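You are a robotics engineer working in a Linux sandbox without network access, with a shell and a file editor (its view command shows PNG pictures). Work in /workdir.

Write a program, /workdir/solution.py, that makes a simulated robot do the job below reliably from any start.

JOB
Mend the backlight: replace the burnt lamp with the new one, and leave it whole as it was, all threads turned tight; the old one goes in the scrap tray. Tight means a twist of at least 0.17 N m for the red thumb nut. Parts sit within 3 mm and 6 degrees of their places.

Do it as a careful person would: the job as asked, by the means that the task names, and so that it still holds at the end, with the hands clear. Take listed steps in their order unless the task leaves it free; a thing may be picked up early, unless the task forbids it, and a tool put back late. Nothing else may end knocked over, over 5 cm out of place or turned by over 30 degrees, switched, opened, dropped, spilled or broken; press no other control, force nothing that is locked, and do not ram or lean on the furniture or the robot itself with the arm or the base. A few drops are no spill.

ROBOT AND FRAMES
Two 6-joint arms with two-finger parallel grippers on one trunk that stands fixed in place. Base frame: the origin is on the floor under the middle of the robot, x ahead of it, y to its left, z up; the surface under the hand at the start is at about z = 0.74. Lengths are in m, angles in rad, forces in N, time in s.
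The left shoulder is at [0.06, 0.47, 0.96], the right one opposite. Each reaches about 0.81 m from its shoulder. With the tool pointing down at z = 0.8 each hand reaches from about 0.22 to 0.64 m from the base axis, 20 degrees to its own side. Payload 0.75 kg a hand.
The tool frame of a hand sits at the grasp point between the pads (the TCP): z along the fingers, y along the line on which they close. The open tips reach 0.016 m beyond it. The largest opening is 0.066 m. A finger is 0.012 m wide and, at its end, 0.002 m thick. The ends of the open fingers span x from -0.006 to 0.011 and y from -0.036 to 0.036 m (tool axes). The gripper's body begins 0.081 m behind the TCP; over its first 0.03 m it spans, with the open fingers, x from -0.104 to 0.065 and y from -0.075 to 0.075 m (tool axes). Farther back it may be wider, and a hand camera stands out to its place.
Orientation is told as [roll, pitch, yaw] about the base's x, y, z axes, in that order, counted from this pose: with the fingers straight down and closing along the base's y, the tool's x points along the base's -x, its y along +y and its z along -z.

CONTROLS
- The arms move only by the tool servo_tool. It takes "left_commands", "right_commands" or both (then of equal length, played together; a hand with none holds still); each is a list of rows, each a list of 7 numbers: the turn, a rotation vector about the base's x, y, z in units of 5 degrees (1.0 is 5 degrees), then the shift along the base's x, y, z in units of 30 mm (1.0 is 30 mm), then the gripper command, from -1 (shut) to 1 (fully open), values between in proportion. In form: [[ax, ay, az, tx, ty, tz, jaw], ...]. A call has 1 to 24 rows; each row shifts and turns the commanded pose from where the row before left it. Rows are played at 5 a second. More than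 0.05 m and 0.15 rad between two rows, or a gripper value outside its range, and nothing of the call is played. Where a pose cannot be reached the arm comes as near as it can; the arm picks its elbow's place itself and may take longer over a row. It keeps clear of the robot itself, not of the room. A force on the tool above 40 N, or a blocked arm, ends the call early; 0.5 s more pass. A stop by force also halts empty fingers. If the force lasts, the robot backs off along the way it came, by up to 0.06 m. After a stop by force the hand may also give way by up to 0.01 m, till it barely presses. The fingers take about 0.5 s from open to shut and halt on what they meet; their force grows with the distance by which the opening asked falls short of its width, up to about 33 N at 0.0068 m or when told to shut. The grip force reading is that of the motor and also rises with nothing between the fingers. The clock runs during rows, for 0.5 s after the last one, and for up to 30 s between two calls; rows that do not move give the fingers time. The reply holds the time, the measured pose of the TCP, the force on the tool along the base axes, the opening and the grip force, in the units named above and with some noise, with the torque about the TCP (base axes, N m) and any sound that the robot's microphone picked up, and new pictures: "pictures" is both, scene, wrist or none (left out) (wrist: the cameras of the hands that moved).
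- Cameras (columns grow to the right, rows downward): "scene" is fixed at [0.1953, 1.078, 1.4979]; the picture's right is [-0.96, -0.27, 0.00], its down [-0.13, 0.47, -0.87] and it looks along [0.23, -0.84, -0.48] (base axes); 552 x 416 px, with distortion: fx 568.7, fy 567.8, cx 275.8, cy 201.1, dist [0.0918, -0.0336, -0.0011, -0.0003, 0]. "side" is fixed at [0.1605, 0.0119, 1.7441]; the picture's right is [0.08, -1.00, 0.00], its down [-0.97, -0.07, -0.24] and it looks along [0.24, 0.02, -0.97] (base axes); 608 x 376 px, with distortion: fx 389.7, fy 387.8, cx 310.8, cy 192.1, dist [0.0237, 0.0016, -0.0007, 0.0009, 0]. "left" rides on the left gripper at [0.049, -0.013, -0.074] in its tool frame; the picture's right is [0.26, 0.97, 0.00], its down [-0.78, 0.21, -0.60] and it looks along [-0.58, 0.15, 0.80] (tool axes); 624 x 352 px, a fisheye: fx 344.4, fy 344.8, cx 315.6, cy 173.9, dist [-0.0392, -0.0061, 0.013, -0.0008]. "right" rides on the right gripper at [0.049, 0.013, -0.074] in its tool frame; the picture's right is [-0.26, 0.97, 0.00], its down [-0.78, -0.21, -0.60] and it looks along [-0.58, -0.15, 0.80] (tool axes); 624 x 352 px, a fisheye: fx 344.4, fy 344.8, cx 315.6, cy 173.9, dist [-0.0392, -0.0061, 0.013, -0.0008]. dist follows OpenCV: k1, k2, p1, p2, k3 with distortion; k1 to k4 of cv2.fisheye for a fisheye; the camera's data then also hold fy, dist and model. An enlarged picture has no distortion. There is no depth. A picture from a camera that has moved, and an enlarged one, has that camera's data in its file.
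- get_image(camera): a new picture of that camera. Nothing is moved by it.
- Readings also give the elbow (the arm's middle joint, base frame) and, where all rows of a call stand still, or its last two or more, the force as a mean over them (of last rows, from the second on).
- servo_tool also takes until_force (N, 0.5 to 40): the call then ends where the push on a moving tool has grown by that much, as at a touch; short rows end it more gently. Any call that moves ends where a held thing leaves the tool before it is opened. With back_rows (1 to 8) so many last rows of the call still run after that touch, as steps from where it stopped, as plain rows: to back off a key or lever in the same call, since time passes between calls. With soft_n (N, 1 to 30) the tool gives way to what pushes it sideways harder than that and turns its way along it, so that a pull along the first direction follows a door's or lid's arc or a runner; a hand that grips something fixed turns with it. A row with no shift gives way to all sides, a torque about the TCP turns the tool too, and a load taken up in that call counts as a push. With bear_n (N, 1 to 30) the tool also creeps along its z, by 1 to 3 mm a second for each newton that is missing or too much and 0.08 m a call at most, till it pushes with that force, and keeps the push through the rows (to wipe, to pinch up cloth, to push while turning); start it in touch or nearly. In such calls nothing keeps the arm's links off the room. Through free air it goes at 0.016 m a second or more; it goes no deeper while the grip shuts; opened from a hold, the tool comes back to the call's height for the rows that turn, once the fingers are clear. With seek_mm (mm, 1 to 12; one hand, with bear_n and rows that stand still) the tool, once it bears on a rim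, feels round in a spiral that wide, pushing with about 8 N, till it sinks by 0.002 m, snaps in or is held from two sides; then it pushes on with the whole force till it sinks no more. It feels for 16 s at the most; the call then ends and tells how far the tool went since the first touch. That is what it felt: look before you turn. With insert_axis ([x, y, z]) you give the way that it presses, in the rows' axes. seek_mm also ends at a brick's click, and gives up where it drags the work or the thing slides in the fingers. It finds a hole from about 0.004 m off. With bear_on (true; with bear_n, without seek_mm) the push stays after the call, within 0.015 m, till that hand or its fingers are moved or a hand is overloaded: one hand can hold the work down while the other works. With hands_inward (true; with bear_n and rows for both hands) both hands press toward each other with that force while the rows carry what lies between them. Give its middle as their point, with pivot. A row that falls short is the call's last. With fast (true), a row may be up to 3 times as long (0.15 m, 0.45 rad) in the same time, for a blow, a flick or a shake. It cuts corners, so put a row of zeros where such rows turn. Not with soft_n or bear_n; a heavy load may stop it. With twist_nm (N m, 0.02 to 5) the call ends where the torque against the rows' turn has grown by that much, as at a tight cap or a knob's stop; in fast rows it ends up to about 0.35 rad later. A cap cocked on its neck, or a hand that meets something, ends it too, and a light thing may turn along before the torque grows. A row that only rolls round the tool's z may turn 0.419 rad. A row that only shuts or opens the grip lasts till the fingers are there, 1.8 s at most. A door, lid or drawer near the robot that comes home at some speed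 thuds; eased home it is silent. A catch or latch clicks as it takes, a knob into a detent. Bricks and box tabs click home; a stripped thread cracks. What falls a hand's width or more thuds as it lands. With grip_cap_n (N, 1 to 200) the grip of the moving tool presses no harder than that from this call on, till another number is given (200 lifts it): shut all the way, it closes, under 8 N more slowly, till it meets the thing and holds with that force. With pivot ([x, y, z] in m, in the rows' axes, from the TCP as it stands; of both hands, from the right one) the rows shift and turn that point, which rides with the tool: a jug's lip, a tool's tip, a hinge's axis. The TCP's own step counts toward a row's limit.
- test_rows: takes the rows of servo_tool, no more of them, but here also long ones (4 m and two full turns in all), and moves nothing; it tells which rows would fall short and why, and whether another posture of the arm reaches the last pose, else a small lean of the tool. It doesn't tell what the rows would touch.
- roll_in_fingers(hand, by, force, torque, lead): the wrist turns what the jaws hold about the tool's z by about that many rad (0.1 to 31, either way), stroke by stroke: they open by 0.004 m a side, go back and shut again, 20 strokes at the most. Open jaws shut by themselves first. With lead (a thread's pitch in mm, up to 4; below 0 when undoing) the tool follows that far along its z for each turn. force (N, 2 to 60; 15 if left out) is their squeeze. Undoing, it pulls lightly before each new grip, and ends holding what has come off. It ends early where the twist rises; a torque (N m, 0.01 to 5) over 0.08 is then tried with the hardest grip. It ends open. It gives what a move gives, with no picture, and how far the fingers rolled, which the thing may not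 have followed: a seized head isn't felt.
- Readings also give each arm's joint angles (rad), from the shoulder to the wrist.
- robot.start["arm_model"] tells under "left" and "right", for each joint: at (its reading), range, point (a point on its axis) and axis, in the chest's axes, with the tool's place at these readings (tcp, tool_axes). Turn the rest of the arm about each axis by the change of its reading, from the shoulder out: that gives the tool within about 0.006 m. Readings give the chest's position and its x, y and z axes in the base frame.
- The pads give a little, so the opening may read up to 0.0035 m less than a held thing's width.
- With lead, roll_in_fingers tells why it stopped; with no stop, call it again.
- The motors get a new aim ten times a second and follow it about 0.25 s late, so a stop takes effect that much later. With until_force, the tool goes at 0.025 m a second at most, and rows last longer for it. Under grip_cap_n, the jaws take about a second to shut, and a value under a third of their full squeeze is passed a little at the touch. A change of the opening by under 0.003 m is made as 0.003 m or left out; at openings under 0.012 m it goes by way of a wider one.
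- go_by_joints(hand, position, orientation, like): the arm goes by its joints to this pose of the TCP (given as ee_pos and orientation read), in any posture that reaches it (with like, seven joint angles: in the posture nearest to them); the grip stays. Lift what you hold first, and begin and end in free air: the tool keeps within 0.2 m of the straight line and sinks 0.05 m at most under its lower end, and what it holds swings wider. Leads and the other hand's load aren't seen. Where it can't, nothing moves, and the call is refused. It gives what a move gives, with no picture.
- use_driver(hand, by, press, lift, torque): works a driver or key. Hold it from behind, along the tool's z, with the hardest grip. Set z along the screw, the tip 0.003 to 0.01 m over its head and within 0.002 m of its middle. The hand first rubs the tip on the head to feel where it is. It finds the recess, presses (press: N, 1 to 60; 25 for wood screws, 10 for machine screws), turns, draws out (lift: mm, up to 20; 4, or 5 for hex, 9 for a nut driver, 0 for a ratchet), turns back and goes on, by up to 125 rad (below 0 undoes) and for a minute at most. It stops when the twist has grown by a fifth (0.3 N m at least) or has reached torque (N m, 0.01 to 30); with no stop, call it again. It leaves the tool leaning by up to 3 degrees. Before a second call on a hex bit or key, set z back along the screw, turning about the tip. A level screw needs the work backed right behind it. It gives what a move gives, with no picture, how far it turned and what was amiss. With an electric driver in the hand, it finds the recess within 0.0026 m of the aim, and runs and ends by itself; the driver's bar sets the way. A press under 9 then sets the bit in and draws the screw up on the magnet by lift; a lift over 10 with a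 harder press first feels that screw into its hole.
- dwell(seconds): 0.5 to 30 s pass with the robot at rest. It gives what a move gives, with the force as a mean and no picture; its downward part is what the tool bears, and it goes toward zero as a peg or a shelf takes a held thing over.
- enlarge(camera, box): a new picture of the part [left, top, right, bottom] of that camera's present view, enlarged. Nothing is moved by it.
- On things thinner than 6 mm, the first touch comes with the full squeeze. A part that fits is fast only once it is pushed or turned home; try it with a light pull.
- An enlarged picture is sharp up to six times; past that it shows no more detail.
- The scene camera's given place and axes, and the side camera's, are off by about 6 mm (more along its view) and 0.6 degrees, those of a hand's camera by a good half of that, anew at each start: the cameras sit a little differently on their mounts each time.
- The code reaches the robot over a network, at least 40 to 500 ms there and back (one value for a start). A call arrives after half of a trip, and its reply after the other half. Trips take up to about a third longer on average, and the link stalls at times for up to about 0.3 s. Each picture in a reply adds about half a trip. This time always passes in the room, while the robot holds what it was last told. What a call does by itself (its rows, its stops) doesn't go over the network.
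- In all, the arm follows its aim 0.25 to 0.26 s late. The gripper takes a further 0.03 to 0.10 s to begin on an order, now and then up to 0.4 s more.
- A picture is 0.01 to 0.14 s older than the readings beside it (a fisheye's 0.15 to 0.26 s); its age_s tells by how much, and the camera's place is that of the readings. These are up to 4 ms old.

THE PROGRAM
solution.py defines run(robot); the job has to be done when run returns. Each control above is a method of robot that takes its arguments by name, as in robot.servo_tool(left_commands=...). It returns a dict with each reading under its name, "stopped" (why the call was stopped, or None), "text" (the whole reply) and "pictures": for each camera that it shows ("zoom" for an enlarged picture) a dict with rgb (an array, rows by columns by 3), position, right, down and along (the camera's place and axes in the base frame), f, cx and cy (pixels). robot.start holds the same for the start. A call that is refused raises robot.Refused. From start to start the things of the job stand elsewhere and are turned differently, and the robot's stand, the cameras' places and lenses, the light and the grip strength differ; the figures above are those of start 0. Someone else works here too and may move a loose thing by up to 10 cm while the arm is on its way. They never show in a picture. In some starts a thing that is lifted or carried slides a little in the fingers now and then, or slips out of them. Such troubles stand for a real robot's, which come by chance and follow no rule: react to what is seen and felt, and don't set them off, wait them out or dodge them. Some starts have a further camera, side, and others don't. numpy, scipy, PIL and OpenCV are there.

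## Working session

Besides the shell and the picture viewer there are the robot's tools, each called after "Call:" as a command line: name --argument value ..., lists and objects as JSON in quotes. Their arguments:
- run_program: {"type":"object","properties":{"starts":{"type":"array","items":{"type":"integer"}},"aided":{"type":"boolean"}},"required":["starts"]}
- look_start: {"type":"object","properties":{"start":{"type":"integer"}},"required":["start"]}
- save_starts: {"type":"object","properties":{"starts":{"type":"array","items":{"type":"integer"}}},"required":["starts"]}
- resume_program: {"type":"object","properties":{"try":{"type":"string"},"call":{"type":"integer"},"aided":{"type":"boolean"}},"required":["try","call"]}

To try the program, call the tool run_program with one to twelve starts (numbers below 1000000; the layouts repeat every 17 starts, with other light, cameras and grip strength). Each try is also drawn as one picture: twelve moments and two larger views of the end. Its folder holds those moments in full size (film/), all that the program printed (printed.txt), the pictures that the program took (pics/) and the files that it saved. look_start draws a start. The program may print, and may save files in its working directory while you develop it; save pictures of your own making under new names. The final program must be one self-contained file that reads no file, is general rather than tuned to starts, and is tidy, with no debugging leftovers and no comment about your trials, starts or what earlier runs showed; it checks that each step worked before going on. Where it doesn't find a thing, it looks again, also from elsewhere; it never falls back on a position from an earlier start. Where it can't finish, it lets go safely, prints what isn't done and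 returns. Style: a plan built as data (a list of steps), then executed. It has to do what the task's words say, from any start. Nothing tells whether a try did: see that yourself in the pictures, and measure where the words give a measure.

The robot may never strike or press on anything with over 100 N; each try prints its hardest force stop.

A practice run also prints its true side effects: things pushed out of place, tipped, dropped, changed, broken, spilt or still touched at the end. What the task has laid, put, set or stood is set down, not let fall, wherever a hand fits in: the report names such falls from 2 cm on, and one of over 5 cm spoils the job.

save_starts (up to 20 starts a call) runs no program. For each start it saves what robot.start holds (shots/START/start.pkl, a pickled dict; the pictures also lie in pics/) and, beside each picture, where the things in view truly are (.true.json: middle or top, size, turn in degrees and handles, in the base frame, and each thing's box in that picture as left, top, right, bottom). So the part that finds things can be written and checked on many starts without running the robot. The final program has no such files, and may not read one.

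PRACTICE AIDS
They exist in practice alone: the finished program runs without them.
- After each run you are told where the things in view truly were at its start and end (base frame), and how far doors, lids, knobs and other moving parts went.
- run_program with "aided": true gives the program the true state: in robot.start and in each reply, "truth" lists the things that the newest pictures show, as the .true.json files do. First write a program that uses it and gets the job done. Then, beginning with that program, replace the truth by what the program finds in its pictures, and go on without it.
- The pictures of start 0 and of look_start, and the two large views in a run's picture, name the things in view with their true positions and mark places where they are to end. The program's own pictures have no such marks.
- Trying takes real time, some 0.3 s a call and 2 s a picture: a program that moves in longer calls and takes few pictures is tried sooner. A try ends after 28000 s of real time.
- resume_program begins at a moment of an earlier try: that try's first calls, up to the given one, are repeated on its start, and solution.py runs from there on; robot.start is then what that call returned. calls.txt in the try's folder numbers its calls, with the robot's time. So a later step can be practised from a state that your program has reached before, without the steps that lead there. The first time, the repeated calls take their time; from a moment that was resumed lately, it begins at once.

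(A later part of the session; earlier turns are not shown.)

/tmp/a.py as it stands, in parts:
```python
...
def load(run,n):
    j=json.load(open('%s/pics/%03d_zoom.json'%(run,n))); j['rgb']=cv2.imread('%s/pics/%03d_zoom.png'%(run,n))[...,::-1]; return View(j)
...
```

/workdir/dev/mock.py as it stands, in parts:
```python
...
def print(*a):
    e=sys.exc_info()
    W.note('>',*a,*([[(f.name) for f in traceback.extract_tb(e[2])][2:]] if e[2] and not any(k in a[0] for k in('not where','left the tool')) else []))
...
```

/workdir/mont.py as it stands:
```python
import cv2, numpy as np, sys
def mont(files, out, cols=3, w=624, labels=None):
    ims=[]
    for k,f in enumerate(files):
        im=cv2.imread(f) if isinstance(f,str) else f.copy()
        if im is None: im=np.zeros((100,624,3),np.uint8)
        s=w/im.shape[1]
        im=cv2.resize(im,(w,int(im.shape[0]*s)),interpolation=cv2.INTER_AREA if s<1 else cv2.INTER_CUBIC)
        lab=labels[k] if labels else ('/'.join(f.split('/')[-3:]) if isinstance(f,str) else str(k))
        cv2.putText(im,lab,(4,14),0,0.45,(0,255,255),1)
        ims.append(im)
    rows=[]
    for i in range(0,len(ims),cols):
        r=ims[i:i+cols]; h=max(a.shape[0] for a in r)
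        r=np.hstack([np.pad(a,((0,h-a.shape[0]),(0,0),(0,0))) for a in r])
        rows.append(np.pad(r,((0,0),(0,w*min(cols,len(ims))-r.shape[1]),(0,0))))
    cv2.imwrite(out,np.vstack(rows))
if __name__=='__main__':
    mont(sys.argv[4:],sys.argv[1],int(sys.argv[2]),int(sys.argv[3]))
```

```bash
cd /workdir && rm -rf /tmp/rp; time python3 dev/replay.py runs/058_start45 45 500 9 2>&1 | tail; tail -42 /tmp/rp/log.txt; ls /tmp/rp
```

```text
far from the record at 434 [-33.8, -30.8, -234.3] [-6.39, 1.39, 45.66]
far from the record at 441 [-89.2, 95.1, -7.0] [10.77, 1.84, -91.05]
far from the record at 449 [-65.7, -1.5, -128.9] [3.87, -9.4, 45.89]
far from the record at 453 [-1.9, -1.0, -75.1] [7.56, -7.36, -1.91]
far from the record at 459 [-35.2, -10.5, -81.4] [13.92, 2.74, -126.96]
far from the record at 463 [148.8, -12.6, -26.0] [-0.4, -13.18, 171.31]
far from the record at 466 [142.6, 23.4, -75.5] [10.73, 1.68, -17.05]
far from the record at 472 [166.5, -4.0, -24.7] [5.32, -9.16, 108.34]
far from the record at 478 [-36.5, 307.3, 1.8] [-0.14, 11.82, -103.93]
state at step 17 picture 478 ->/tmp/rp/state_replay.pkl
put the near thumb nut on its stud: unsupported operand type(s) for -: 'NoneType' and 'float'
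put the near thumb nut on its stud: unsupported operand type(s) for -: 'NoneType' and 'float'
put the near thumb nut on its stud: unsupported operand type(s) for -: 'NoneType' and 'float'
put the near thumb nut on its stud: unsupported operand type(s) for -: 'NoneType' and 'float'
put the near thumb nut on its stud: unsupported operand type(s) for -: 'NoneType' and 'float'
== 13 #478 screw it down tight
screw it down tight: unsupported operand type(s) for -: 'NoneType' and 'float'
screw it down tight: unsupported operand type(s) for -: 'NoneType' and 'float'
screw it down tight: unsupported operand type(s) for -: 'NoneType' and 'float'
screw it down tight: unsupported operand type(s) for -: 'NoneType' and 'float'
screw it down tight: unsupported operand type(s) for -: 'NoneType' and 'float'
screw it down tight: unsupported operand type(s) for -: 'NoneType' and 'float'
screw it down tight: unsupported operand type(s) for -: 'NoneType' and 'float'
screw it down tight: unsupported operand type(s) for -: 'NoneType' and 'float'
== 14 #478 put the far thumb nut on its stud
put the far thumb nut on its stud: unsupported operand type(s) for -: 'NoneType' and 'float'
put the far thumb nut on its stud: unsupported operand type(s) for -: 'NoneType' and 'float'
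put the far thumb nut on its stud: unsupported operand type(s) for -: 'NoneType' and 'float'
put the far thumb nut on its stud: unsupported operand type(s) for -: 'NoneType' and 'float'
put the far thumb nut on its stud: unsupported operand type(s) for -: 'NoneType' and 'float'
put the far thumb nut on its stud: unsupported operand type(s) for -: 'NoneType' and 'float'
put the far thumb nut on its stud: unsupported operand type(s) for -: 'NoneType' and 'float'
put the far thumb nut on its stud: unsupported operand type(s) for -: 'NoneType' and 'float'
== 15 #478 screw it down tight
screw it down tight: unsupported operand type(s) for -: 'NoneType' and 'float'
screw it down tight: unsupported operand type(s) for -: 'NoneType' and 'float'
screw it down tight: unsupported operand type(s) for -: 'NoneType' and 'float'
screw it down tight: unsupported operand type(s) for -: 'NoneType' and 'float'
screw it down tight: unsupported operand type(s) for -: 'NoneType' and 'float'
screw it down tight: unsupported operand type(s) for -: 'NoneType' and 'float'
screw it down tight: unsupported operand type(s) for -: 'NoneType' and 'float'
screw it down tight: unsupported operand type(s) for -: 'NoneType' and 'float'
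== 16 #478 slide the backlight back to its place
slide the backlight back to its place: unsupported operand type(s) for -: 'NoneType' and 'float'
slide the backlight back to its place: unsupported operand type(s) for -: 'NoneType' and 'float'
slide the backlight back to its place: unsupported operand type(s) for -: 'NoneType' and 'float'
slide the backlight back to its place: unsupported operand type(s) for -: 'NoneType' and 'float'
slide the backlight back to its place: unsupported operand type(s) for -: 'NoneType' and 'float'
slide the backlight back to its place: unsupported operand type(s) for -: 'NoneType' and 'float'
slide the backlight back to its place: unsupported operand type(s) for -: 'NoneType' and 'float'
slide the backlight back to its place: unsupported operand type(s) for -: 'NoneType' and 'float'
== 17 #478 clear the hands
log.txt
low_416.png
low_428.png
low_478.png
state_replay.pkl
real	0m18.111s
user	0m18.144s
sys	0m0.533s
```

```bash
cd /workdir && head -40 /tmp/rp/log.txt | cut -c1-200; python3 dev/replay.py runs/058_start45 45 500 9 2>&1 | head -12; head -70 runs/058_start45/calls.txt | tr '\n' ';'; ls runs/058_start45/pics/*zoom.json | sort -t/ -k4 -n | head -24 | while read f; do python3 -c "
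import json,sys;j=json.load(open('$f'));print('$f'[-13:],j.get('of',j.get('camera')),[round(x,3) for x in j['position']],round(j['f']))"; done
```

```text
== 0 #0 find the backlight
== 1 #16 calibrate the arms
== 2 #38 find the other things
== 3 #67 lay out the work
   #70 sight l backlight (468.4 137.8 748.2|-88.0 t0.1) 1.0 344
== 4 #70 lay the new lamp ready
   #75 sight r new lamp (339.6 -193.9 748.1|42.2 t0.1) 1.0 242
   #79 sight r new lamp (339.6 -193.8 747.5|42.2 t0.1) 1.0 242
   #87 in hand new lamp [-0.7, -0.1, -0.0] [0.22, 0.13, -0.04] 0.96 216 w 0.033
   #92 in hand new lamp [0.0, 0.0, -0.0] [0.13, -0.05, -0.01] 0.93 209 w 0.033
   #92 press new lamp from [-0.6, -0.2, -15.4] to [0.3, -0.1, 0.0] [0.01, -0.0, -0.03] F [0, 0, 0]
   #98 sight r new lamp (349.0 -16.0 748.0|0.1 t0.1) 0.98 238
   #104 sight l new lamp (350.4 -18.9 748.5|0.0 t0.1) 1.0 242
   #108 sight l new lamp (350.2 -18.9 748.5|-0.0 t0.2) 0.94 227
   #116 in hand new lamp [0.2, -0.0, -1.6] [-0.1, -0.11, 0.29] 0.96 216 w 0.033
   #121 in hand new lamp [0.0, 0.0, -0.0] [-0.07, 0.06, -0.0] 0.95 214 w 0.033
   #121 press new lamp from [-1.2, 1.7, -16.6] to [-0.0, 0.0, -0.1] [0.0, 0.01, 0.01] F [0, 0, 0]
   #127 sight l new lamp (314.3 166.3 747.3|-89.5 t0.1) 1.0 242
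== 5 #127 draw the backlight within easy reach
   #131 sight l backlight (468.2 137.7 748.2|-88.0 t0.1) 1.0 325
   #135 sight l backlight (468.3 137.5 747.9|-88.1 t0.0) 1.0 257
   #153 sight l backlight (433.2 174.0 748.0|-89.0 t0.1) 1.0 342
== 6 #162 take off the near thumb nut
h0.4 h0.1 h0.9 h1.8 h2.7 h3.6 h4.4 h5.3 h5.6 h6.1    #246 in hand thumb nut [0.7, 0.0, 0.0] [-0.0, 0.0, 0.0] 1.0 40 w 0.023
   #251 in hand thumb nut [0.1, -0.0, 0.0] [0.0, 0.0, 0.0] 1.0 41 w 0.023
   #251 press thumb nut from [-1.0, 2.7, -17.5] to [-0.0, 0.0, -0.0] [0.0, 0.0, 0.0] F [0, 0, 0]
   #257 sight l thumb nut (350.0 262.6 748.0|-180.0 t0.0) 1.0 70
== 7 #257 take off the far thumb nut
h0.4 h0.1 h0.9 h1.8 h2.6 h3.5 h4.5 h5.3 h5.7 h5.9    #327 in hand thumb nut [-0.2, -0.1, -0.0] [-0.0, -0.0, 0.0] 1.0 40 w 0.023
   #332 in hand thumb nut [0.0, 0.1, 0.0] [-0.0, -0.0, -0.0] 1.0 40 w 0.023
   #332 press thumb nut from [-2.3, 1.8, -15.1] to [0.0, -0.0, 0.1] [-0.01, -0.01, -0.06] F [0, 0, 0]
   #338 sight l thumb nut (361.7 52.5 748.1|165.1 t0.0) 1.0 69
== 8 #338 lift the frames off the studs
   #342 sight l backlight (433.9 173.7 747.9|-88.9 t0.0) 1.0 279
   #346 sight l backlight (433.9 173.2 747.9|-89.0 t0.0) 1.0 259
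   #356 in hand pile of frames [-0.3, -0.1, -0.9] [-0.06, 0.16, 0.31] 0.87 159 w 0.055
   #361 in hand pile of frames [-0.0, -0.1, 0.0] [-0.11, -0.02, 0.0] 0.98 179 w 0.055
   #361 press pile of frames from [1.1, 1.4, -16.4] to [-0.0, 0.0, -0.0] [0.0, 0.0, -0.0] F [0, 0, 0]
   #367 sight l pile of frames (429.1 374.9 754.9|-88.1 t0.0) 1.0 227
== 9 #367 put the burnt lamp in the scrap tray
far from the record at 428 [-95.5, 7.7, -45.8] [-0.53, 0.92, 45.21]
far from the record at 434 [-33.8, -30.8, -234.3] [-6.39, 1.39, 45.66]
far from the record at 441 [-89.2, 95.1, -7.0] [10.77, 1.84, -91.05]
far from the record at 449 [-65.7, -1.5, -128.9] [3.87, -9.4, 45.89]
far from the record at 453 [-1.9, -1.0, -75.1] [7.56, -7.36, -1.91]
far from the record at 459 [-35.2, -10.5, -81.4] [13.92, 2.74, -126.96]
far from the record at 463 [148.8, -12.6, -26.0] [-0.4, -13.18, 171.31]
far from the record at 466 [142.6, 23.4, -75.5] [10.73, 1.68, -17.05]
far from the record at 472 [166.5, -4.0, -24.7] [5.32, -9.16, 108.34]
far from the record at 478 [-36.5, 307.3, 1.8] [-0.14, 11.82, -103.93]
state at step 17 picture 478 ->/tmp/rp/state_replay.pkl
1 1.3 s go_by_joints;2 2.9 s go_by_joints;3 3.9 s servo_tool;4 6.5 s servo_tool;5 7.5 s servo_tool;6 7.8 s enlarge;7 11.5 s servo_tool;8 13.1 s servo_tool;9 14.1 s servo_tool;10 14.4 s enlarge;11 17.7 s servo_tool;12 19.3 s servo_tool;13 19.5 s enlarge;14 21.5 s servo_tool;15 21.8 s enlarge;16 22.4 s enlarge;17 24.9 s servo_tool;18 25.8 s servo_tool;19 26.1 s enlarge;20 29.6 s servo_tool;21 30.5 s servo_tool;22 30.8 s enlarge;23 36.1 s servo_tool;24 37.0 s servo_tool;25 37.3 s enlarge;26 40.4 s servo_tool;27 41.4 s servo_tool;28 41.6 s enlarge;29 44.3 s servo_tool;30 47.5 s servo_tool;31 49.3 s servo_tool;32 49.6 s enlarge;33 51.5 s servo_tool;34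 51.8 s enlarge;35 52.5 s enlarge;36 56.0 s servo_tool;37 56.9 s servo_tool;38 57.2 s enlarge;39 60.3 s servo_tool;40 61.2 s servo_tool;41 61.5 s enlarge;42 64.3 s servo_tool;43 65.4 s servo_tool;44 66.3 s servo_tool;45 66.6 s enlarge;46 68.0 s servo_tool;47 70.4 s servo_tool;48 71.4 s servo_tool;49 71.7 s enlarge;50 76.8 s servo_tool;51 77.8 s servo_tool;52 78.1 s enlarge;53 83.6 s servo_tool;54 84.6 s servo_tool;55 84.9 s enlarge;56 88.0 s servo_tool;57 89.2 s servo_tool;58 90.2 s servo_tool;59 90.5 s enlarge;60 92.0 s servo_tool;61 94.3 s servo_tool;62 96.1 s servo_tool;63 97.1 s servo_tool;64 97.3 s enlarge;65 99.6 s servo_tool;66 100.6 s servo_tool;67 100.9 s enlarge;68 104.4 s servo_tool;69 105.3 s servo_tool;70 105.6 s enlarge;007_zoom.json None [0.297, -0.067, 1.145] 308
012_zoom.json None [0.296, 0.187, 1.143] 308
016_zoom.json None [0.382, 0.172, 0.995] 486
018_zoom.json None [0.383, 0.172, 0.995] 486
019_zoom.json None [0.383, 0.172, 0.995] 308
023_zoom.json None [0.386, 0.179, 1.047] 486
027_zoom.json None [0.454, 0.214, 0.99] 486
031_zoom.json None [0.458, 0.105, 1.004] 486
035_zoom.json None [0.386, 0.165, 0.964] 486
040_zoom.json None [0.353, 0.005, 0.998] 486
042_zoom.json None [0.353, 0.005, 0.999] 486
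043_zoom.json None [0.353, 0.005, 0.999] 486
047_zoom.json None [0.342, 0.069, 0.948] 486
051_zoom.json None [0.294, -0.063, 1.147] 308
056_zoom.json None [0.45, -0.126, 0.96] 308
061_zoom.json None [0.437, -0.077, 0.972] 486
065_zoom.json None [0.5, -0.157, 0.979] 486
069_zoom.json None [0.293, -0.063, 1.146] 308
074_zoom.json None [0.278, -0.225, 0.939] 308
080_zoom.json None [0.4, 0.316, 1.15] 308
084_zoom.json None [0.332, 0.379, 1.092] 308
088_zoom.json None [0.462, 0.188, 0.976] 486
094_zoom.json None [0.295, -0.208, 0.902] 486
099_zoom.json None [0.296, -0.209, 0.86] 486
```

```bash
cd /workdir && sed -n 40,60p /tmp/rp/log.txt | cut -c1-200; P=runs/058_start45/pics; python3 mont.py view/m45.png 4 400 $P/393_zoom.png $P/403_zoom.png $P/408_zoom.png $P/415_zoom.png $P/419_zoom.png $P/423_zoom.png $P/433_zoom.png /tmp/rp/low_416.png
```

```text
== 9 #367 put the burnt lamp in the scrap tray
   #371 sight l backlight (433.9 173.0 748.0|-89.0 t0.0) 0.99 148
   #375 sight l backlight (433.7 173.0 747.9|-89.0 t0.0) 0.98 95
   #385 in hand burnt lamp [-0.4, 0.0, -2.3] [-0.06, -0.25, -0.0] 0.96 88 w 0.033
   #390 in hand burnt lamp [-0.1, 0.0, 0.2] [0.02, 0.01, -0.03] 0.98 90 w 0.033
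   #390 press burnt lamp from [-1.2, 1.3, -17.1] to [0.1, -0.1, 0.3] [-0.02, -0.04, -0.01] F [0, 0, 0]
   #396 sight l burnt lamp (325.0 -33.5 749.0|-89.9 t0.1) 1.0 122
   #402 sight r burnt lamp (322.1 -30.3 748.1|-89.8 t0.1) 1.0 110
   #406 sight r burnt lamp (322.2 -30.0 747.9|-89.7 t0.1) 1.0 110
   #412 in hand burnt lamp [0.2, -0.1, -1.0] [-0.02, -0.13, 0.24] 1.0 92 w 0.033
   #416 in hand burnt lamp [0.2, -0.1, 0.3] [-0.01, -0.3, 0.02] 0.97 89 w 0.033
   #416 sight r scrap tray (518.0 -97.4 748.0|92.0 t0.0) 0.61 37
put the burnt lamp in the scrap tray: the scrap tray is not where it was
   #421 in hand burnt lamp [-0.4, 0.2, 0.4] [-0.04, 1.62, -0.24] 0.8 74 w 0.033
   #421 press burnt lamp from [-3.8, -1.8, -24.1] to [0.0, 0.0, 0.2] [0.01, -0.01, -0.0] F [0, 0, 0]
   #428 sight r burnt lamp (476.6 -146.6 748.0|-180.0 t0.0) 0.18 9
put the burnt lamp in the scrap tray: the burnt lamp is not where it was
   #478 sight r burnt lamp (375.6 -125.9 748.0|-135.1 t0.0) 0.0 0
put the burnt lamp in the scrap tray: 'NoneType' object has no attribute 'copy'
put the burnt lamp in the scrap tray: unsupported operand type(s) for -: 'NoneType' and 'float'
put the burnt lamp in the scrap tray: unsupported operand type(s) for -: 'NoneType' and 'float'
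```

View /workdir/view/m45.png

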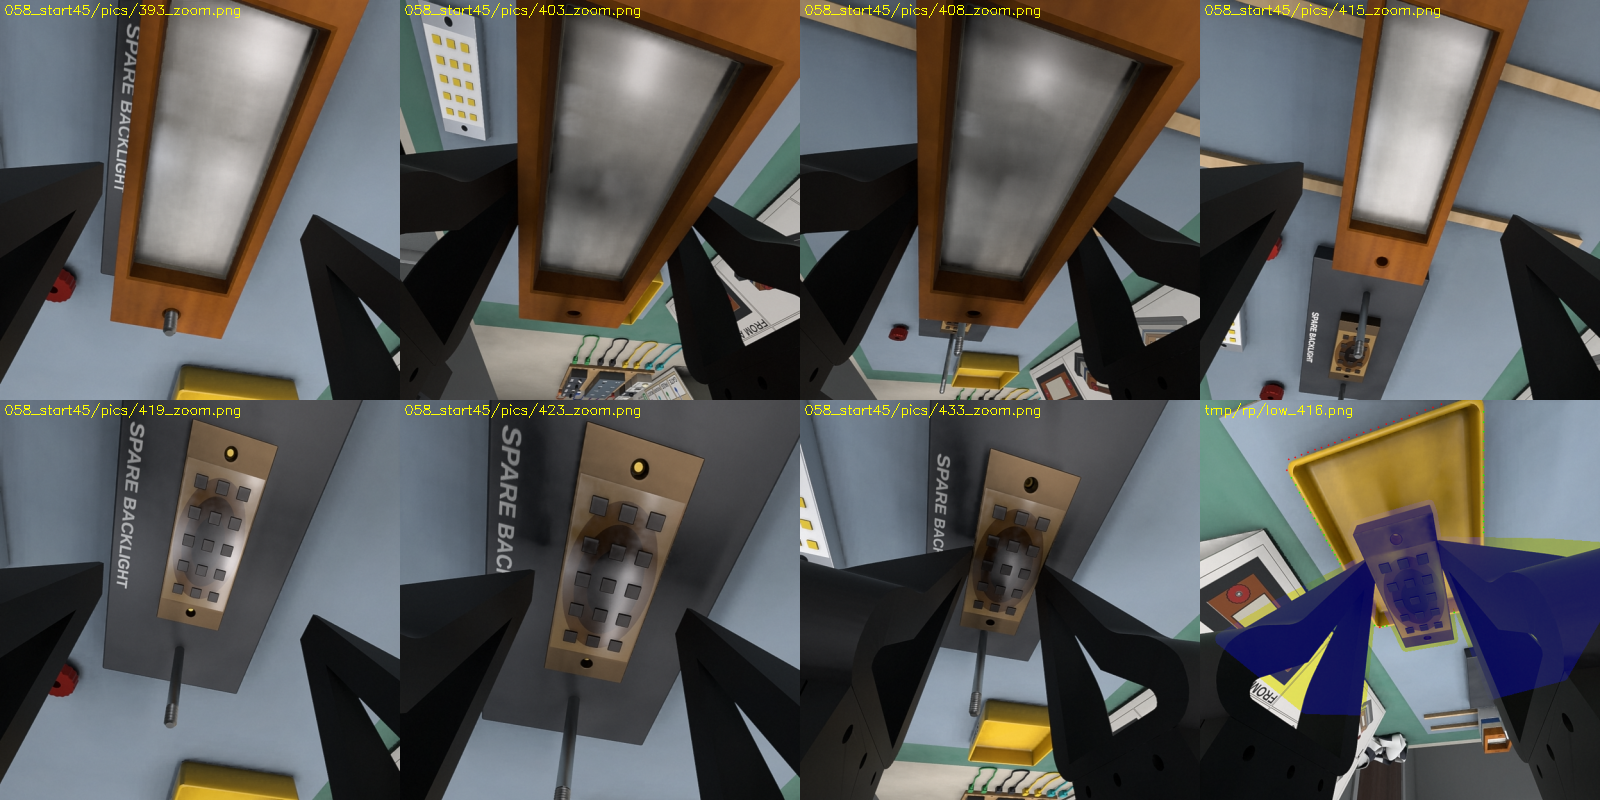

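View /tmp/rp/low_416.png

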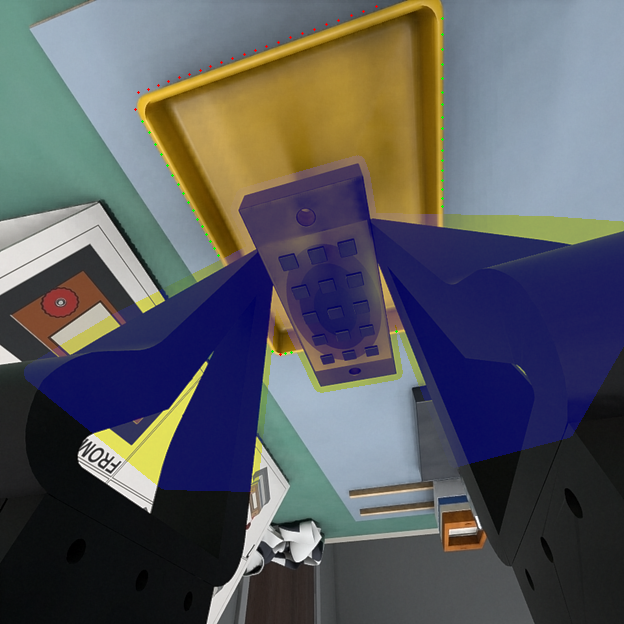

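```bash
cd /workdir && grep -h "scrap tray" runs/*/log.txt | grep sight | awk '{print $(NF-1), $NF, $3}' | sort -n | tr '\n' ';'; sed -n 1,200p dev/p1_geom.py
```

```text
"""Mends the backlight: takes off its thumb nuts and frames, swaps the lamp and builds it up again.

Every place comes from outlines fitted in the hand cameras' pictures, which also calibrate the arms.
PLAN, at the end, lists the steps.
"""
import itertools

import cv2
import numpy as np
from scipy.spatial.transform import Rotation


class Failed(Exception):
    """A step could not be done."""


class OutOfReach(Failed):
    """No grip takes the thing where it is to go."""


# ---------------------------------------------------------------- poses

def rotmat(v):
    return cv2.Rodrigues(np.asarray(v, float))[0]


def rotvec(R):
    return Rotation.from_matrix(R[:3, :3]).as_rotvec()


def pose(p=(0, 0, 0), R=None):
    T = np.eye(4)
    T[:3, 3] = p
    if R is not None:
        T[:3, :3] = R[:3, :3]
    return T


def shift(x=0.0, y=0.0, z=0.0):
    return pose((x, y, z))


def turn(x=0.0, y=0.0, z=0.0):
    return pose(R=rotmat((x, y, z)))


def level(p, yaw):
    return pose(p, rotmat((0, 0, yaw)))


def twist(x):
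    return pose(x[:3], rotmat(x[3:]))


def untwist(T):
    return np.r_[T[:3, 3], rotvec(T)]


def inv(T):
    return pose(-T[:3, :3].T @ T[:3, 3], T[:3, :3].T)


def apply(T, P):
    return np.asarray(P, float) @ T[:3, :3].T + T[:3, 3]


def adjoint(T):
    """Maps a small motion given in the frame T into the frame that T is given in."""
    R = T[:3, :3]
    return np.block([[R, np.cross(T[:3, 3], R.T).T], [np.zeros((3, 3)), R]])


def gap(T, goal):
    """Shift and turn, in the outer axes, that take T to the goal."""
    return np.r_[goal[:3, 3] - T[:3, 3], rotvec(goal[:3, :3] @ T[:3, :3].T)]


def yaw_of(T):
    return np.arctan2(T[1, 0] - T[0, 1], T[0, 0] + T[1, 1])


def tilt_of(T):
    return np.arccos(np.clip(T[2, 2], -1, 1))


def wrap(angle, period=2 * np.pi):
    return (angle + period / 2) % period - period / 2


def norm(v):
    return float(np.linalg.norm(v))


def spread(xy, z, tilt, yaw):
    """Covariance of a pose in its own frame."""
    return np.diag(np.square([xy, xy, z, tilt, tilt, yaw]))


DOWN = pose(R=np.diag([-1.0, 1.0, -1.0]))
```

Call:
run_program --starts '[48,49,50,51,52,55]'

```text
start 48: the program ran to its end; ended at 1230 s after 1055 calls; force stops 0; side effects: none; picture: runs/060_start48/film.png
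truly, at the start (base frame, m): new lamp middle [0.327, -0.275, 0.753], turned -17.0 degrees; white reflector middle [0.475, 0.04, 0.774], turned -90.0 degrees; blue diffuser frame middle [0.475, 0.04, 0.788], turned -90.0 degrees; opal pane middle [0.475, 0.04, 0.796], turned -90.0 degrees; wooden field frame middle [0.475, 0.04, 0.806], turned -90.0 degrees; red thumb nut middle [0.475, 0.108, 0.819], turned -90.0 degrees; red thumb nut middle [0.475, -0.028, 0.819], turned -90.0 degrees; scrap tray top [0.495, -0.178, 0.752], turned 150.0 degrees; repair kit board middle [0.45, 0.04, 0.748], turned -90.0 degrees; backlight base middle [0.475, 0.04, 0.786], turned -90.0 degrees; scrap tray middle [0.495, -0.178, 0.76], turned -30.0 degrees; backlight leaflet middle [0.725, 0.013, 0.873], turned -89.0 degrees
truly, at the end (base frame, m): new lamp middle [0.474, 0.039, 0.769], turned -90.0 degrees; white reflector middle [0.474, 0.038, 0.774], turned -90.0 degrees; blue diffuser frame middle [0.474, 0.038, 0.788], turned -90.0 degrees; opal pane middle [0.474, 0.038, 0.796], turned -90.0 degrees; wooden field frame middle [0.474, 0.038, 0.806], turned -90.0 degrees; red thumb nut middle [0.473, 0.107, 0.819], turned -73.0 degrees; red thumb nut middle [0.474, -0.029, 0.819], turned -116.0 degrees; burnt lamp middle [0.497, -0.178, 0.757], turned 149.0 degrees; scrap tray top [0.495, -0.178, 0.752], turned 149.0 degrees; scrap tray middle [0.495, -0.178, 0.76], turned -31.0 degrees; repair kit board middle [0.45, 0.04, 0.748], turned -90.0 degrees; backlight base middle [0.474, 0.039, 0.786], turned -90.0 degrees
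lay the new lamp ready: the new lamp is not where it was
The backlight is mended.

start 49: the program ran to its end; ended at 1097 s after 866 calls; force stops 0; side effects: none; picture: runs/060_start49/film.png
truly, at the start (base frame, m): new lamp middle [0.295, -0.266, 0.753], turned -40.0 degrees; white reflector middle [0.425, 0.04, 0.774], turned -90.0 degrees; blue diffuser frame middle [0.425, 0.04, 0.788], turned -90.0 degrees; opal pane middle [0.425, 0.04, 0.796], turned -90.0 degrees; wooden field frame middle [0.425, 0.04, 0.806], turned -90.0 degrees; red thumb nut middle [0.425, 0.108, 0.819], turned -90.0 degrees; red thumb nut middle [0.425, -0.028, 0.819], turned -90.0 degrees; scrap tray top [0.47, -0.195, 0.752], turned 90.0 degrees; scrap tray middle [0.47, -0.195, 0.76], turned -90.0 degrees; backlight base middle [0.425, 0.04, 0.786], turned -90.0 degrees; repair kit board middle [0.4, 0.04, 0.748], turned -90.0 degrees; backlight leaflet middle [0.691, 0.036, 0.873], turned -87.0 degrees
truly, at the end (base frame, m): new lamp middle [0.424, 0.04, 0.769], turned -90.0 degrees; white reflector middle [0.424, 0.04, 0.774], turned -90.0 degrees; blue diffuser frame middle [0.424, 0.04, 0.788], turned -90.0 degrees; opal pane middle [0.424, 0.04, 0.796], turned -90.0 degrees; wooden field frame middle [0.424, 0.04, 0.806], turned -90.0 degrees; red thumb nut middle [0.424, 0.108, 0.819], turned -50.0 degrees; red thumb nut middle [0.424, -0.028, 0.819], turned -83.0 degrees; burnt lamp middle [0.47, -0.194, 0.757], turned -90.0 degrees; scrap tray top [0.47, -0.195, 0.752], turned 90.0 degrees; scrap tray middle [0.47, -0.195, 0.76], turned -90.0 degrees; backlight base middle [0.424, 0.04, 0.786], turned -90.0 degrees; repair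 kit board middle [0.4, 0.04, 0.748], turned -90.0 degrees
put the near thumb nut on its stud: the thumb nut is not where it was
The backlight is mended.

start 50: the program ran to its end; ended at 1048 s after 858 calls; force stops 0; side effects: none; picture: runs/060_start50/film.png
truly, at the start (base frame, m): new lamp middle [0.318, -0.047, 0.753], turned 65.0 degrees; white reflector middle [0.475, 0.04, 0.774], turned -90.0 degrees; blue diffuser frame middle [0.475, 0.04, 0.788], turned -90.0 degrees; opal pane middle [0.475, 0.04, 0.796], turned -90.0 degrees; wooden field frame middle [0.475, 0.04, 0.806], turned -90.0 degrees; red thumb nut middle [0.475, 0.108, 0.819], turned -90.0 degrees; red thumb nut middle [0.475, -0.028, 0.819], turned -90.0 degrees; scrap tray top [0.454, -0.184, 0.752], turned -128.0 degrees; repair kit board middle [0.45, 0.04, 0.748], turned -90.0 degrees; backlight base middle [0.475, 0.04, 0.786], turned -90.0 degrees; scrap tray middle [0.454, -0.184, 0.76], turned 52.0 degrees; backlight leaflet middle [0.756, 0.048, 0.873], turned -79.0 degrees
truly, at the end (base frame, m): new lamp middle [0.472, 0.041, 0.769], turned 90.0 degrees; white reflector middle [0.472, 0.041, 0.774], turned -90.0 degrees; blue diffuser frame middle [0.472, 0.041, 0.788], turned -90.0 degrees; opal pane middle [0.472, 0.041, 0.796], turned -90.0 degrees; wooden field frame middle [0.472, 0.041, 0.806], turned -90.0 degrees; red thumb nut middle [0.471, 0.109, 0.819], turned -58.0 degrees; red thumb nut middle [0.472, -0.027, 0.819], turned -111.0 degrees; burnt lamp middle [0.455, -0.183, 0.757], turned -128.0 degrees; scrap tray top [0.454, -0.184, 0.752], turned -128.0 degrees; scrap tray middle [0.454, -0.184, 0.76], turned 52.0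 degrees; repair kit board middle [0.45, 0.04, 0.748], turned -90.0 degrees; backlight base middle [0.472, 0.041, 0.786], turned -90.0 degrees
The backlight is mended.

start 51: the program ran to its end; ended at 1051 s after 807 calls; force stops 0; side effects: none; picture: runs/060_start51/film.png
truly, at the start (base frame, m): new lamp middle [0.317, -0.018, 0.753], turned 122.0 degrees; white reflector middle [0.475, 0.14, 0.774], turned -90.0 degrees; blue diffuser frame middle [0.475, 0.14, 0.788], turned -90.0 degrees; opal pane middle [0.475, 0.14, 0.796], turned -90.0 degrees; wooden field frame middle [0.475, 0.14, 0.806], turned -90.0 degrees; red thumb nut middle [0.475, 0.208, 0.819], turned -90.0 degrees; red thumb nut middle [0.475, 0.072, 0.819], turned -90.0 degrees; scrap tray top [0.52, -0.095, 0.752], turned 90.0 degrees; scrap tray middle [0.52, -0.095, 0.76], turned -90.0 degrees; backlight base middle [0.475, 0.14, 0.786], turned -90.0 degrees; repair kit board middle [0.45, 0.14, 0.748], turned -90.0 degrees
truly, at the end (base frame, m): new lamp middle [0.474, 0.141, 0.769], turned 90.0 degrees; white reflector middle [0.474, 0.141, 0.774], turned -90.0 degrees; blue diffuser frame middle [0.474, 0.141, 0.788], turned -90.0 degrees; opal pane middle [0.474, 0.141, 0.796], turned -90.0 degrees; wooden field frame middle [0.474, 0.141, 0.806], turned -90.0 degrees; red thumb nut middle [0.474, 0.209, 0.819], turned -67.0 degrees; red thumb nut middle [0.474, 0.073, 0.819], turned -93.0 degrees; burnt lamp middle [0.52, -0.095, 0.757], turned 90.0 degrees; scrap tray top [0.52, -0.095, 0.752], turned 90.0 degrees; repair kit board middle [0.45, 0.14, 0.748], turned -90.0 degrees; backlight base middle [0.474, 0.141, 0.786], turned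 -90.0 degrees; scrap tray middle [0.52, -0.095, 0.76], turned -90.0 degrees
The backlight is mended.

start 52: the program ran to its end; ended at 1667 s after 1003 calls; force stops 0; side effects: none; picture: runs/060_start52/film.png
truly, at the start (base frame, m): new lamp middle [0.31, -0.036, 0.753], turned -1.0 degrees; white reflector middle [0.425, 0.04, 0.774], turned -90.0 degrees; blue diffuser frame middle [0.425, 0.04, 0.788], turned -90.0 degrees; opal pane middle [0.425, 0.04, 0.796], turned -90.0 degrees; wooden field frame middle [0.425, 0.04, 0.806], turned -90.0 degrees; red thumb nut middle [0.425, 0.108, 0.819], turned -90.0 degrees; red thumb nut middle [0.425, -0.028, 0.819], turned -90.0 degrees; scrap tray top [0.415, -0.209, 0.752], turned -29.0 degrees; scrap tray middle [0.415, -0.209, 0.76], turned 151.0 degrees; backlight base middle [0.425, 0.04, 0.786], turned -90.0 degrees; repair kit board middle [0.4, 0.04, 0.748], turned -90.0 degrees; backlight leaflet middle [0.695, 0.087, 0.873], turned -88.0 degrees
truly, at the end (base frame, m): new lamp middle [0.426, 0.043, 0.769], turned -90.0 degrees; white reflector middle [0.426, 0.043, 0.774], turned -90.0 degrees; blue diffuser frame middle [0.426, 0.043, 0.788], turned -90.0 degrees; opal pane middle [0.426, 0.043, 0.796], turned -90.0 degrees; wooden field frame middle [0.426, 0.043, 0.806], turned -90.0 degrees; red thumb nut middle [0.426, 0.111, 0.819], turned -50.0 degrees; red thumb nut middle [0.426, -0.025, 0.819], turned -72.0 degrees; burnt lamp middle [0.416, -0.206, 0.757], turned 151.0 degrees; scrap tray top [0.415, -0.209, 0.752], turned -29.0 degrees; scrap tray middle [0.415, -0.209, 0.76], turned 151.0 degrees; backlight base middle [0.426, 0.043, 0.786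], turned -90.0 degrees; repair kit board middle [0.4, 0.04, 0.748], turned -90.0 degrees
lay the new lamp ready: the new lamp is not where it was
The backlight is mended.

start 55: the program ran to its end; ended at 1020 s after 861 calls; force stops 0; side effects: none; picture: runs/060_start55/film.png
truly, at the start (base frame, m): new lamp middle [0.524, 0.116, 0.753], turned 85.0 degrees; white reflector middle [0.425, 0.14, 0.774], turned -90.0 degrees; blue diffuser frame middle [0.425, 0.14, 0.788], turned -90.0 degrees; opal pane middle [0.425, 0.14, 0.796], turned -90.0 degrees; wooden field frame middle [0.425, 0.14, 0.806], turned -90.0 degrees; red thumb nut middle [0.425, 0.208, 0.819], turned -90.0 degrees; red thumb nut middle [0.425, 0.072, 0.819], turned -90.0 degrees; scrap tray top [0.47, -0.095, 0.752], turned 90.0 degrees; backlight base middle [0.425, 0.14, 0.786], turned -90.0 degrees; scrap tray middle [0.47, -0.095, 0.76], turned -90.0 degrees; repair kit board middle [0.4, 0.14, 0.748], turned -90.0 degrees; backlight leaflet middle [0.675, 0.18, 0.873], turned -90.0 degrees
truly, at the end (base frame, m): new lamp middle [0.424, 0.14, 0.769], turned -90.0 degrees; white reflector middle [0.424, 0.14, 0.774], turned -90.0 degrees; blue diffuser frame middle [0.424, 0.14, 0.788], turned -90.0 degrees; opal pane middle [0.424, 0.14, 0.796], turned -90.0 degrees; wooden field frame middle [0.424, 0.14, 0.806], turned -90.0 degrees; red thumb nut middle [0.423, 0.208, 0.819], turned -90.0 degrees; red thumb nut middle [0.424, 0.072, 0.819], turned -124.0 degrees; burnt lamp middle [0.47, -0.092, 0.757], turned 90.0 degrees; scrap tray top [0.47, -0.095, 0.752], turned 90.0 degrees; backlight base middle [0.424, 0.14, 0.786], turned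 -90.0 degrees; repair kit board middle [0.4, 0.14, 0.748], turned -90.0 degrees; scrap tray middle [0.47, -0.095, 0.76], turned -90.0 degrees; backlight leaflet middle [0.675, 0.18, 0.873], turned -90.0 degrees
The backlight is mended.
```

View /workdir/runs/060_start52/film.png

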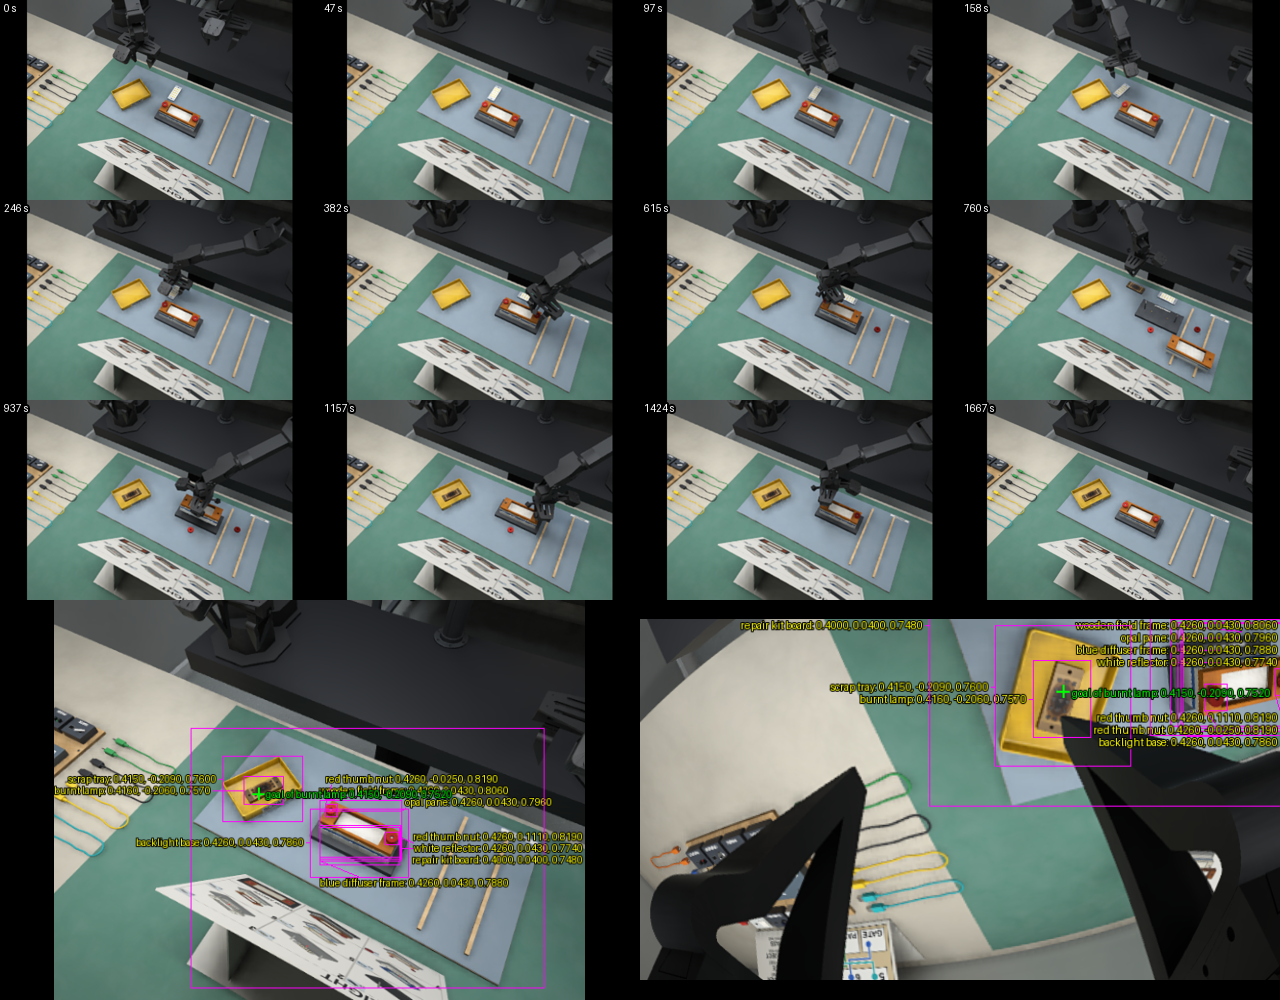

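Call:
save_starts --starts '[44,46,47,48,49,50,51,52,55]'

```text
shots/44: start.pkl, pics/000_scene.true.json, pics/000_right.true.json, pics/000_left.true.json, pics/000_side.true.json
shots/46: start.pkl, pics/000_scene.true.json, pics/000_right.true.json, pics/000_left.true.json, pics/000_side.true.json
shots/47: start.pkl, pics/000_scene.true.json, pics/000_right.true.json, pics/000_left.true.json, pics/000_side.true.json
shots/48: start.pkl, pics/000_scene.true.json, pics/000_right.true.json, pics/000_left.true.json, pics/000_side.true.json
shots/49: start.pkl, pics/000_scene.true.json, pics/000_right.true.json, pics/000_left.true.json, pics/000_side.true.json
shots/50: start.pkl, pics/000_scene.true.json, pics/000_right.true.json, pics/000_left.true.json, pics/000_side.true.json
shots/51: start.pkl, pics/000_scene.true.json, pics/000_right.true.json, pics/000_left.true.json, pics/000_side.true.json
shots/52: start.pkl, pics/000_scene.true.json, pics/000_right.true.json, pics/000_left.true.json, pics/000_side.true.json
shots/55: start.pkl, pics/000_scene.true.json, pics/000_right.true.json, pics/000_left.true.json, pics/000_side.true.json
```

```bash
cd /workdir; cat dev/lib.py; for s in 058_start44 058_start45 058_start46 058_start47 060_start48 060_start49 060_start50 060_start51 060_start52 060_start55; do echo $s $(ls runs/$s/pics/*zoom.png | xargs -n1 basename | sort -n | tail -9 | cut -d_ -f1); done
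```

```text
import pickle,numpy as np
exec(''.join(open('/workdir/dev/'+f).read() for f in ('p1_geom.py','p2_vis.py','p3_arm.py','p4_shapes.py','p5_job.py','dbg.py')))
class Fake:
    def __init__(s,start): s.start=start
def rd(r,side): return pose(r[side+'_ee_pos'],Rotation.from_euler('xyz',r[side+'_orientation']).as_matrix()@DOWN[:3,:3])
def views(run):
    out={}
    for l in pickle.load(open(run+'/log.pkl','rb')):
        v=View(dict(rgb=cv2.imread(run+'/'+l['name']+'.png')[...,::-1],f=l['f'],cx=l['c'][0],cy=l['c'][1],position=l['camera'][:3,3],right=l['camera'][:3,0],down=l['camera'][:3,1],along=l['camera'][:3,2]))
        v.doubt=l['doubt']; v.meta=l
        if 'free' in l: v.free=l['free']
        out[l['name']]=v
    return out
def rect(v,place,half,z,res,grid=None):
    x=np.arange(-half[0],half[0],res); y=np.arange(half[1],-half[1],-res); X,Y=np.meshgrid(x,y)
    uv=v.project(apply(inv(v.camera)@place,np.dstack([X,Y,0*X+z]))); im=sample(v.rgb,uv)[...,::-1].astype(np.uint8).copy()
    if grid:
        for g in np.arange(-int(half[0]/grid),int(half[0]/grid)+1)*grid: u=int(round((g+half[0])/res)); cv2.line(im,(u,0),(u,12),(0,0,255)); cv2.putText(im,'%d'%round(g*1000),(u-6,22),0,0.3,(0,0,255))
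        for g in np.arange(-int(half[1]/grid),int(half[1]/grid)+1)*grid: u=int(round((half[1]-g)/res)); cv2.line(im,(0,u),(12,u),(0,0,255)); cv2.putText(im,'%d'%round(g*1000),(14,u+3),0,0.3,(0,0,255))
    return im
def vw(run,n,cache={}):
    if run not in cache: cache[run]={l['n']:l for l in pickle.load(open(run+'/log.pkl','rb')) if 'n' in l}
    l=cache[run][n]
    import os
    Z=sorted((x for x in os.listdir(run+'/pics') if x.endswith('zoom.png')),key=lambda x:int(x.split('_')[0])); f=run+'/pics/'+Z[len(Z)-len(cache[run])+sorted(cache[run]).index(n)]
    v=View(dict(rgb=cv2.imread(f)[...,::-1],f=l['f'],cx=l['c'][0],cy=l['c'][1],position=l['camera'][:3,3],right=l['camera'][:3,0],down=l['camera'][:3,1],along=l['camera'][:3,2]))
    v.doubt=l['doubt']; v.meta=l
    for side in (-1,1): v.mask_out(apply(inv(l['seat']),(FINGER_HULL+[0,l['width']/2,0])*[1,side,1]))
    return v
def crop(fit,r=130,k=600,gain=1.0):
    v=fit.view; c=fit.uv.mean(0); s=k/(2*r); M=np.array([[s,0,k/2-s*c[0]],[0,s,k/2-s*c[1]]]); im=cv2.warpAffine(np.clip(v.rgb[...,::-1]*gain,0,255).astype(np.uint8),M,(k,k),flags=cv2.INTER_CUBIC)
    for u,g in zip(fit.uv,fit.hits): cv2.circle(im,tuple(int(round(x)) for x in M@np.r_[u,1]),1,(0,255,0) if g else (255,255,0),-1)
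    return im
def sheet(ims,cols,out='/tmp/m.png'):
    ims=list(ims)
    while len(ims)%cols: ims.append(ims[0]*0)
    cv2.imwrite(out,np.vstack([np.hstack(ims[i:i+cols]) for i in range(0,len(ims),cols)]))
def P(T): return '(%.1f %.1f %.1f|%.1f t%.1f)'%(*(T[:3,3]*1000),np.degrees(yaw_of(T)),np.degrees(tilt_of(T)))
058_start44 946 950 969 972 976 1001 1004 1008 1026
058_start45 938 943 961 964 968 981 984 988 1006
058_start46 913 917 936 939 943 966 969 973 992
058_start47 869 873 891 894 898 917 920 924 944
060_start48 1039 1043 1064 1067 1071 1088 1091 1095 1113
060_start49 825 834 841 874 878 898 901 906 920
060_start50 841 845 864 867 871 888 891 895 913
060_start51 765 777 786 819 823 840 843 847 862
060_start52 991 995 1015 1018 1022 1039 1042 1046 1066
060_start55 803 810 818 825 838 863 897 901 916
```

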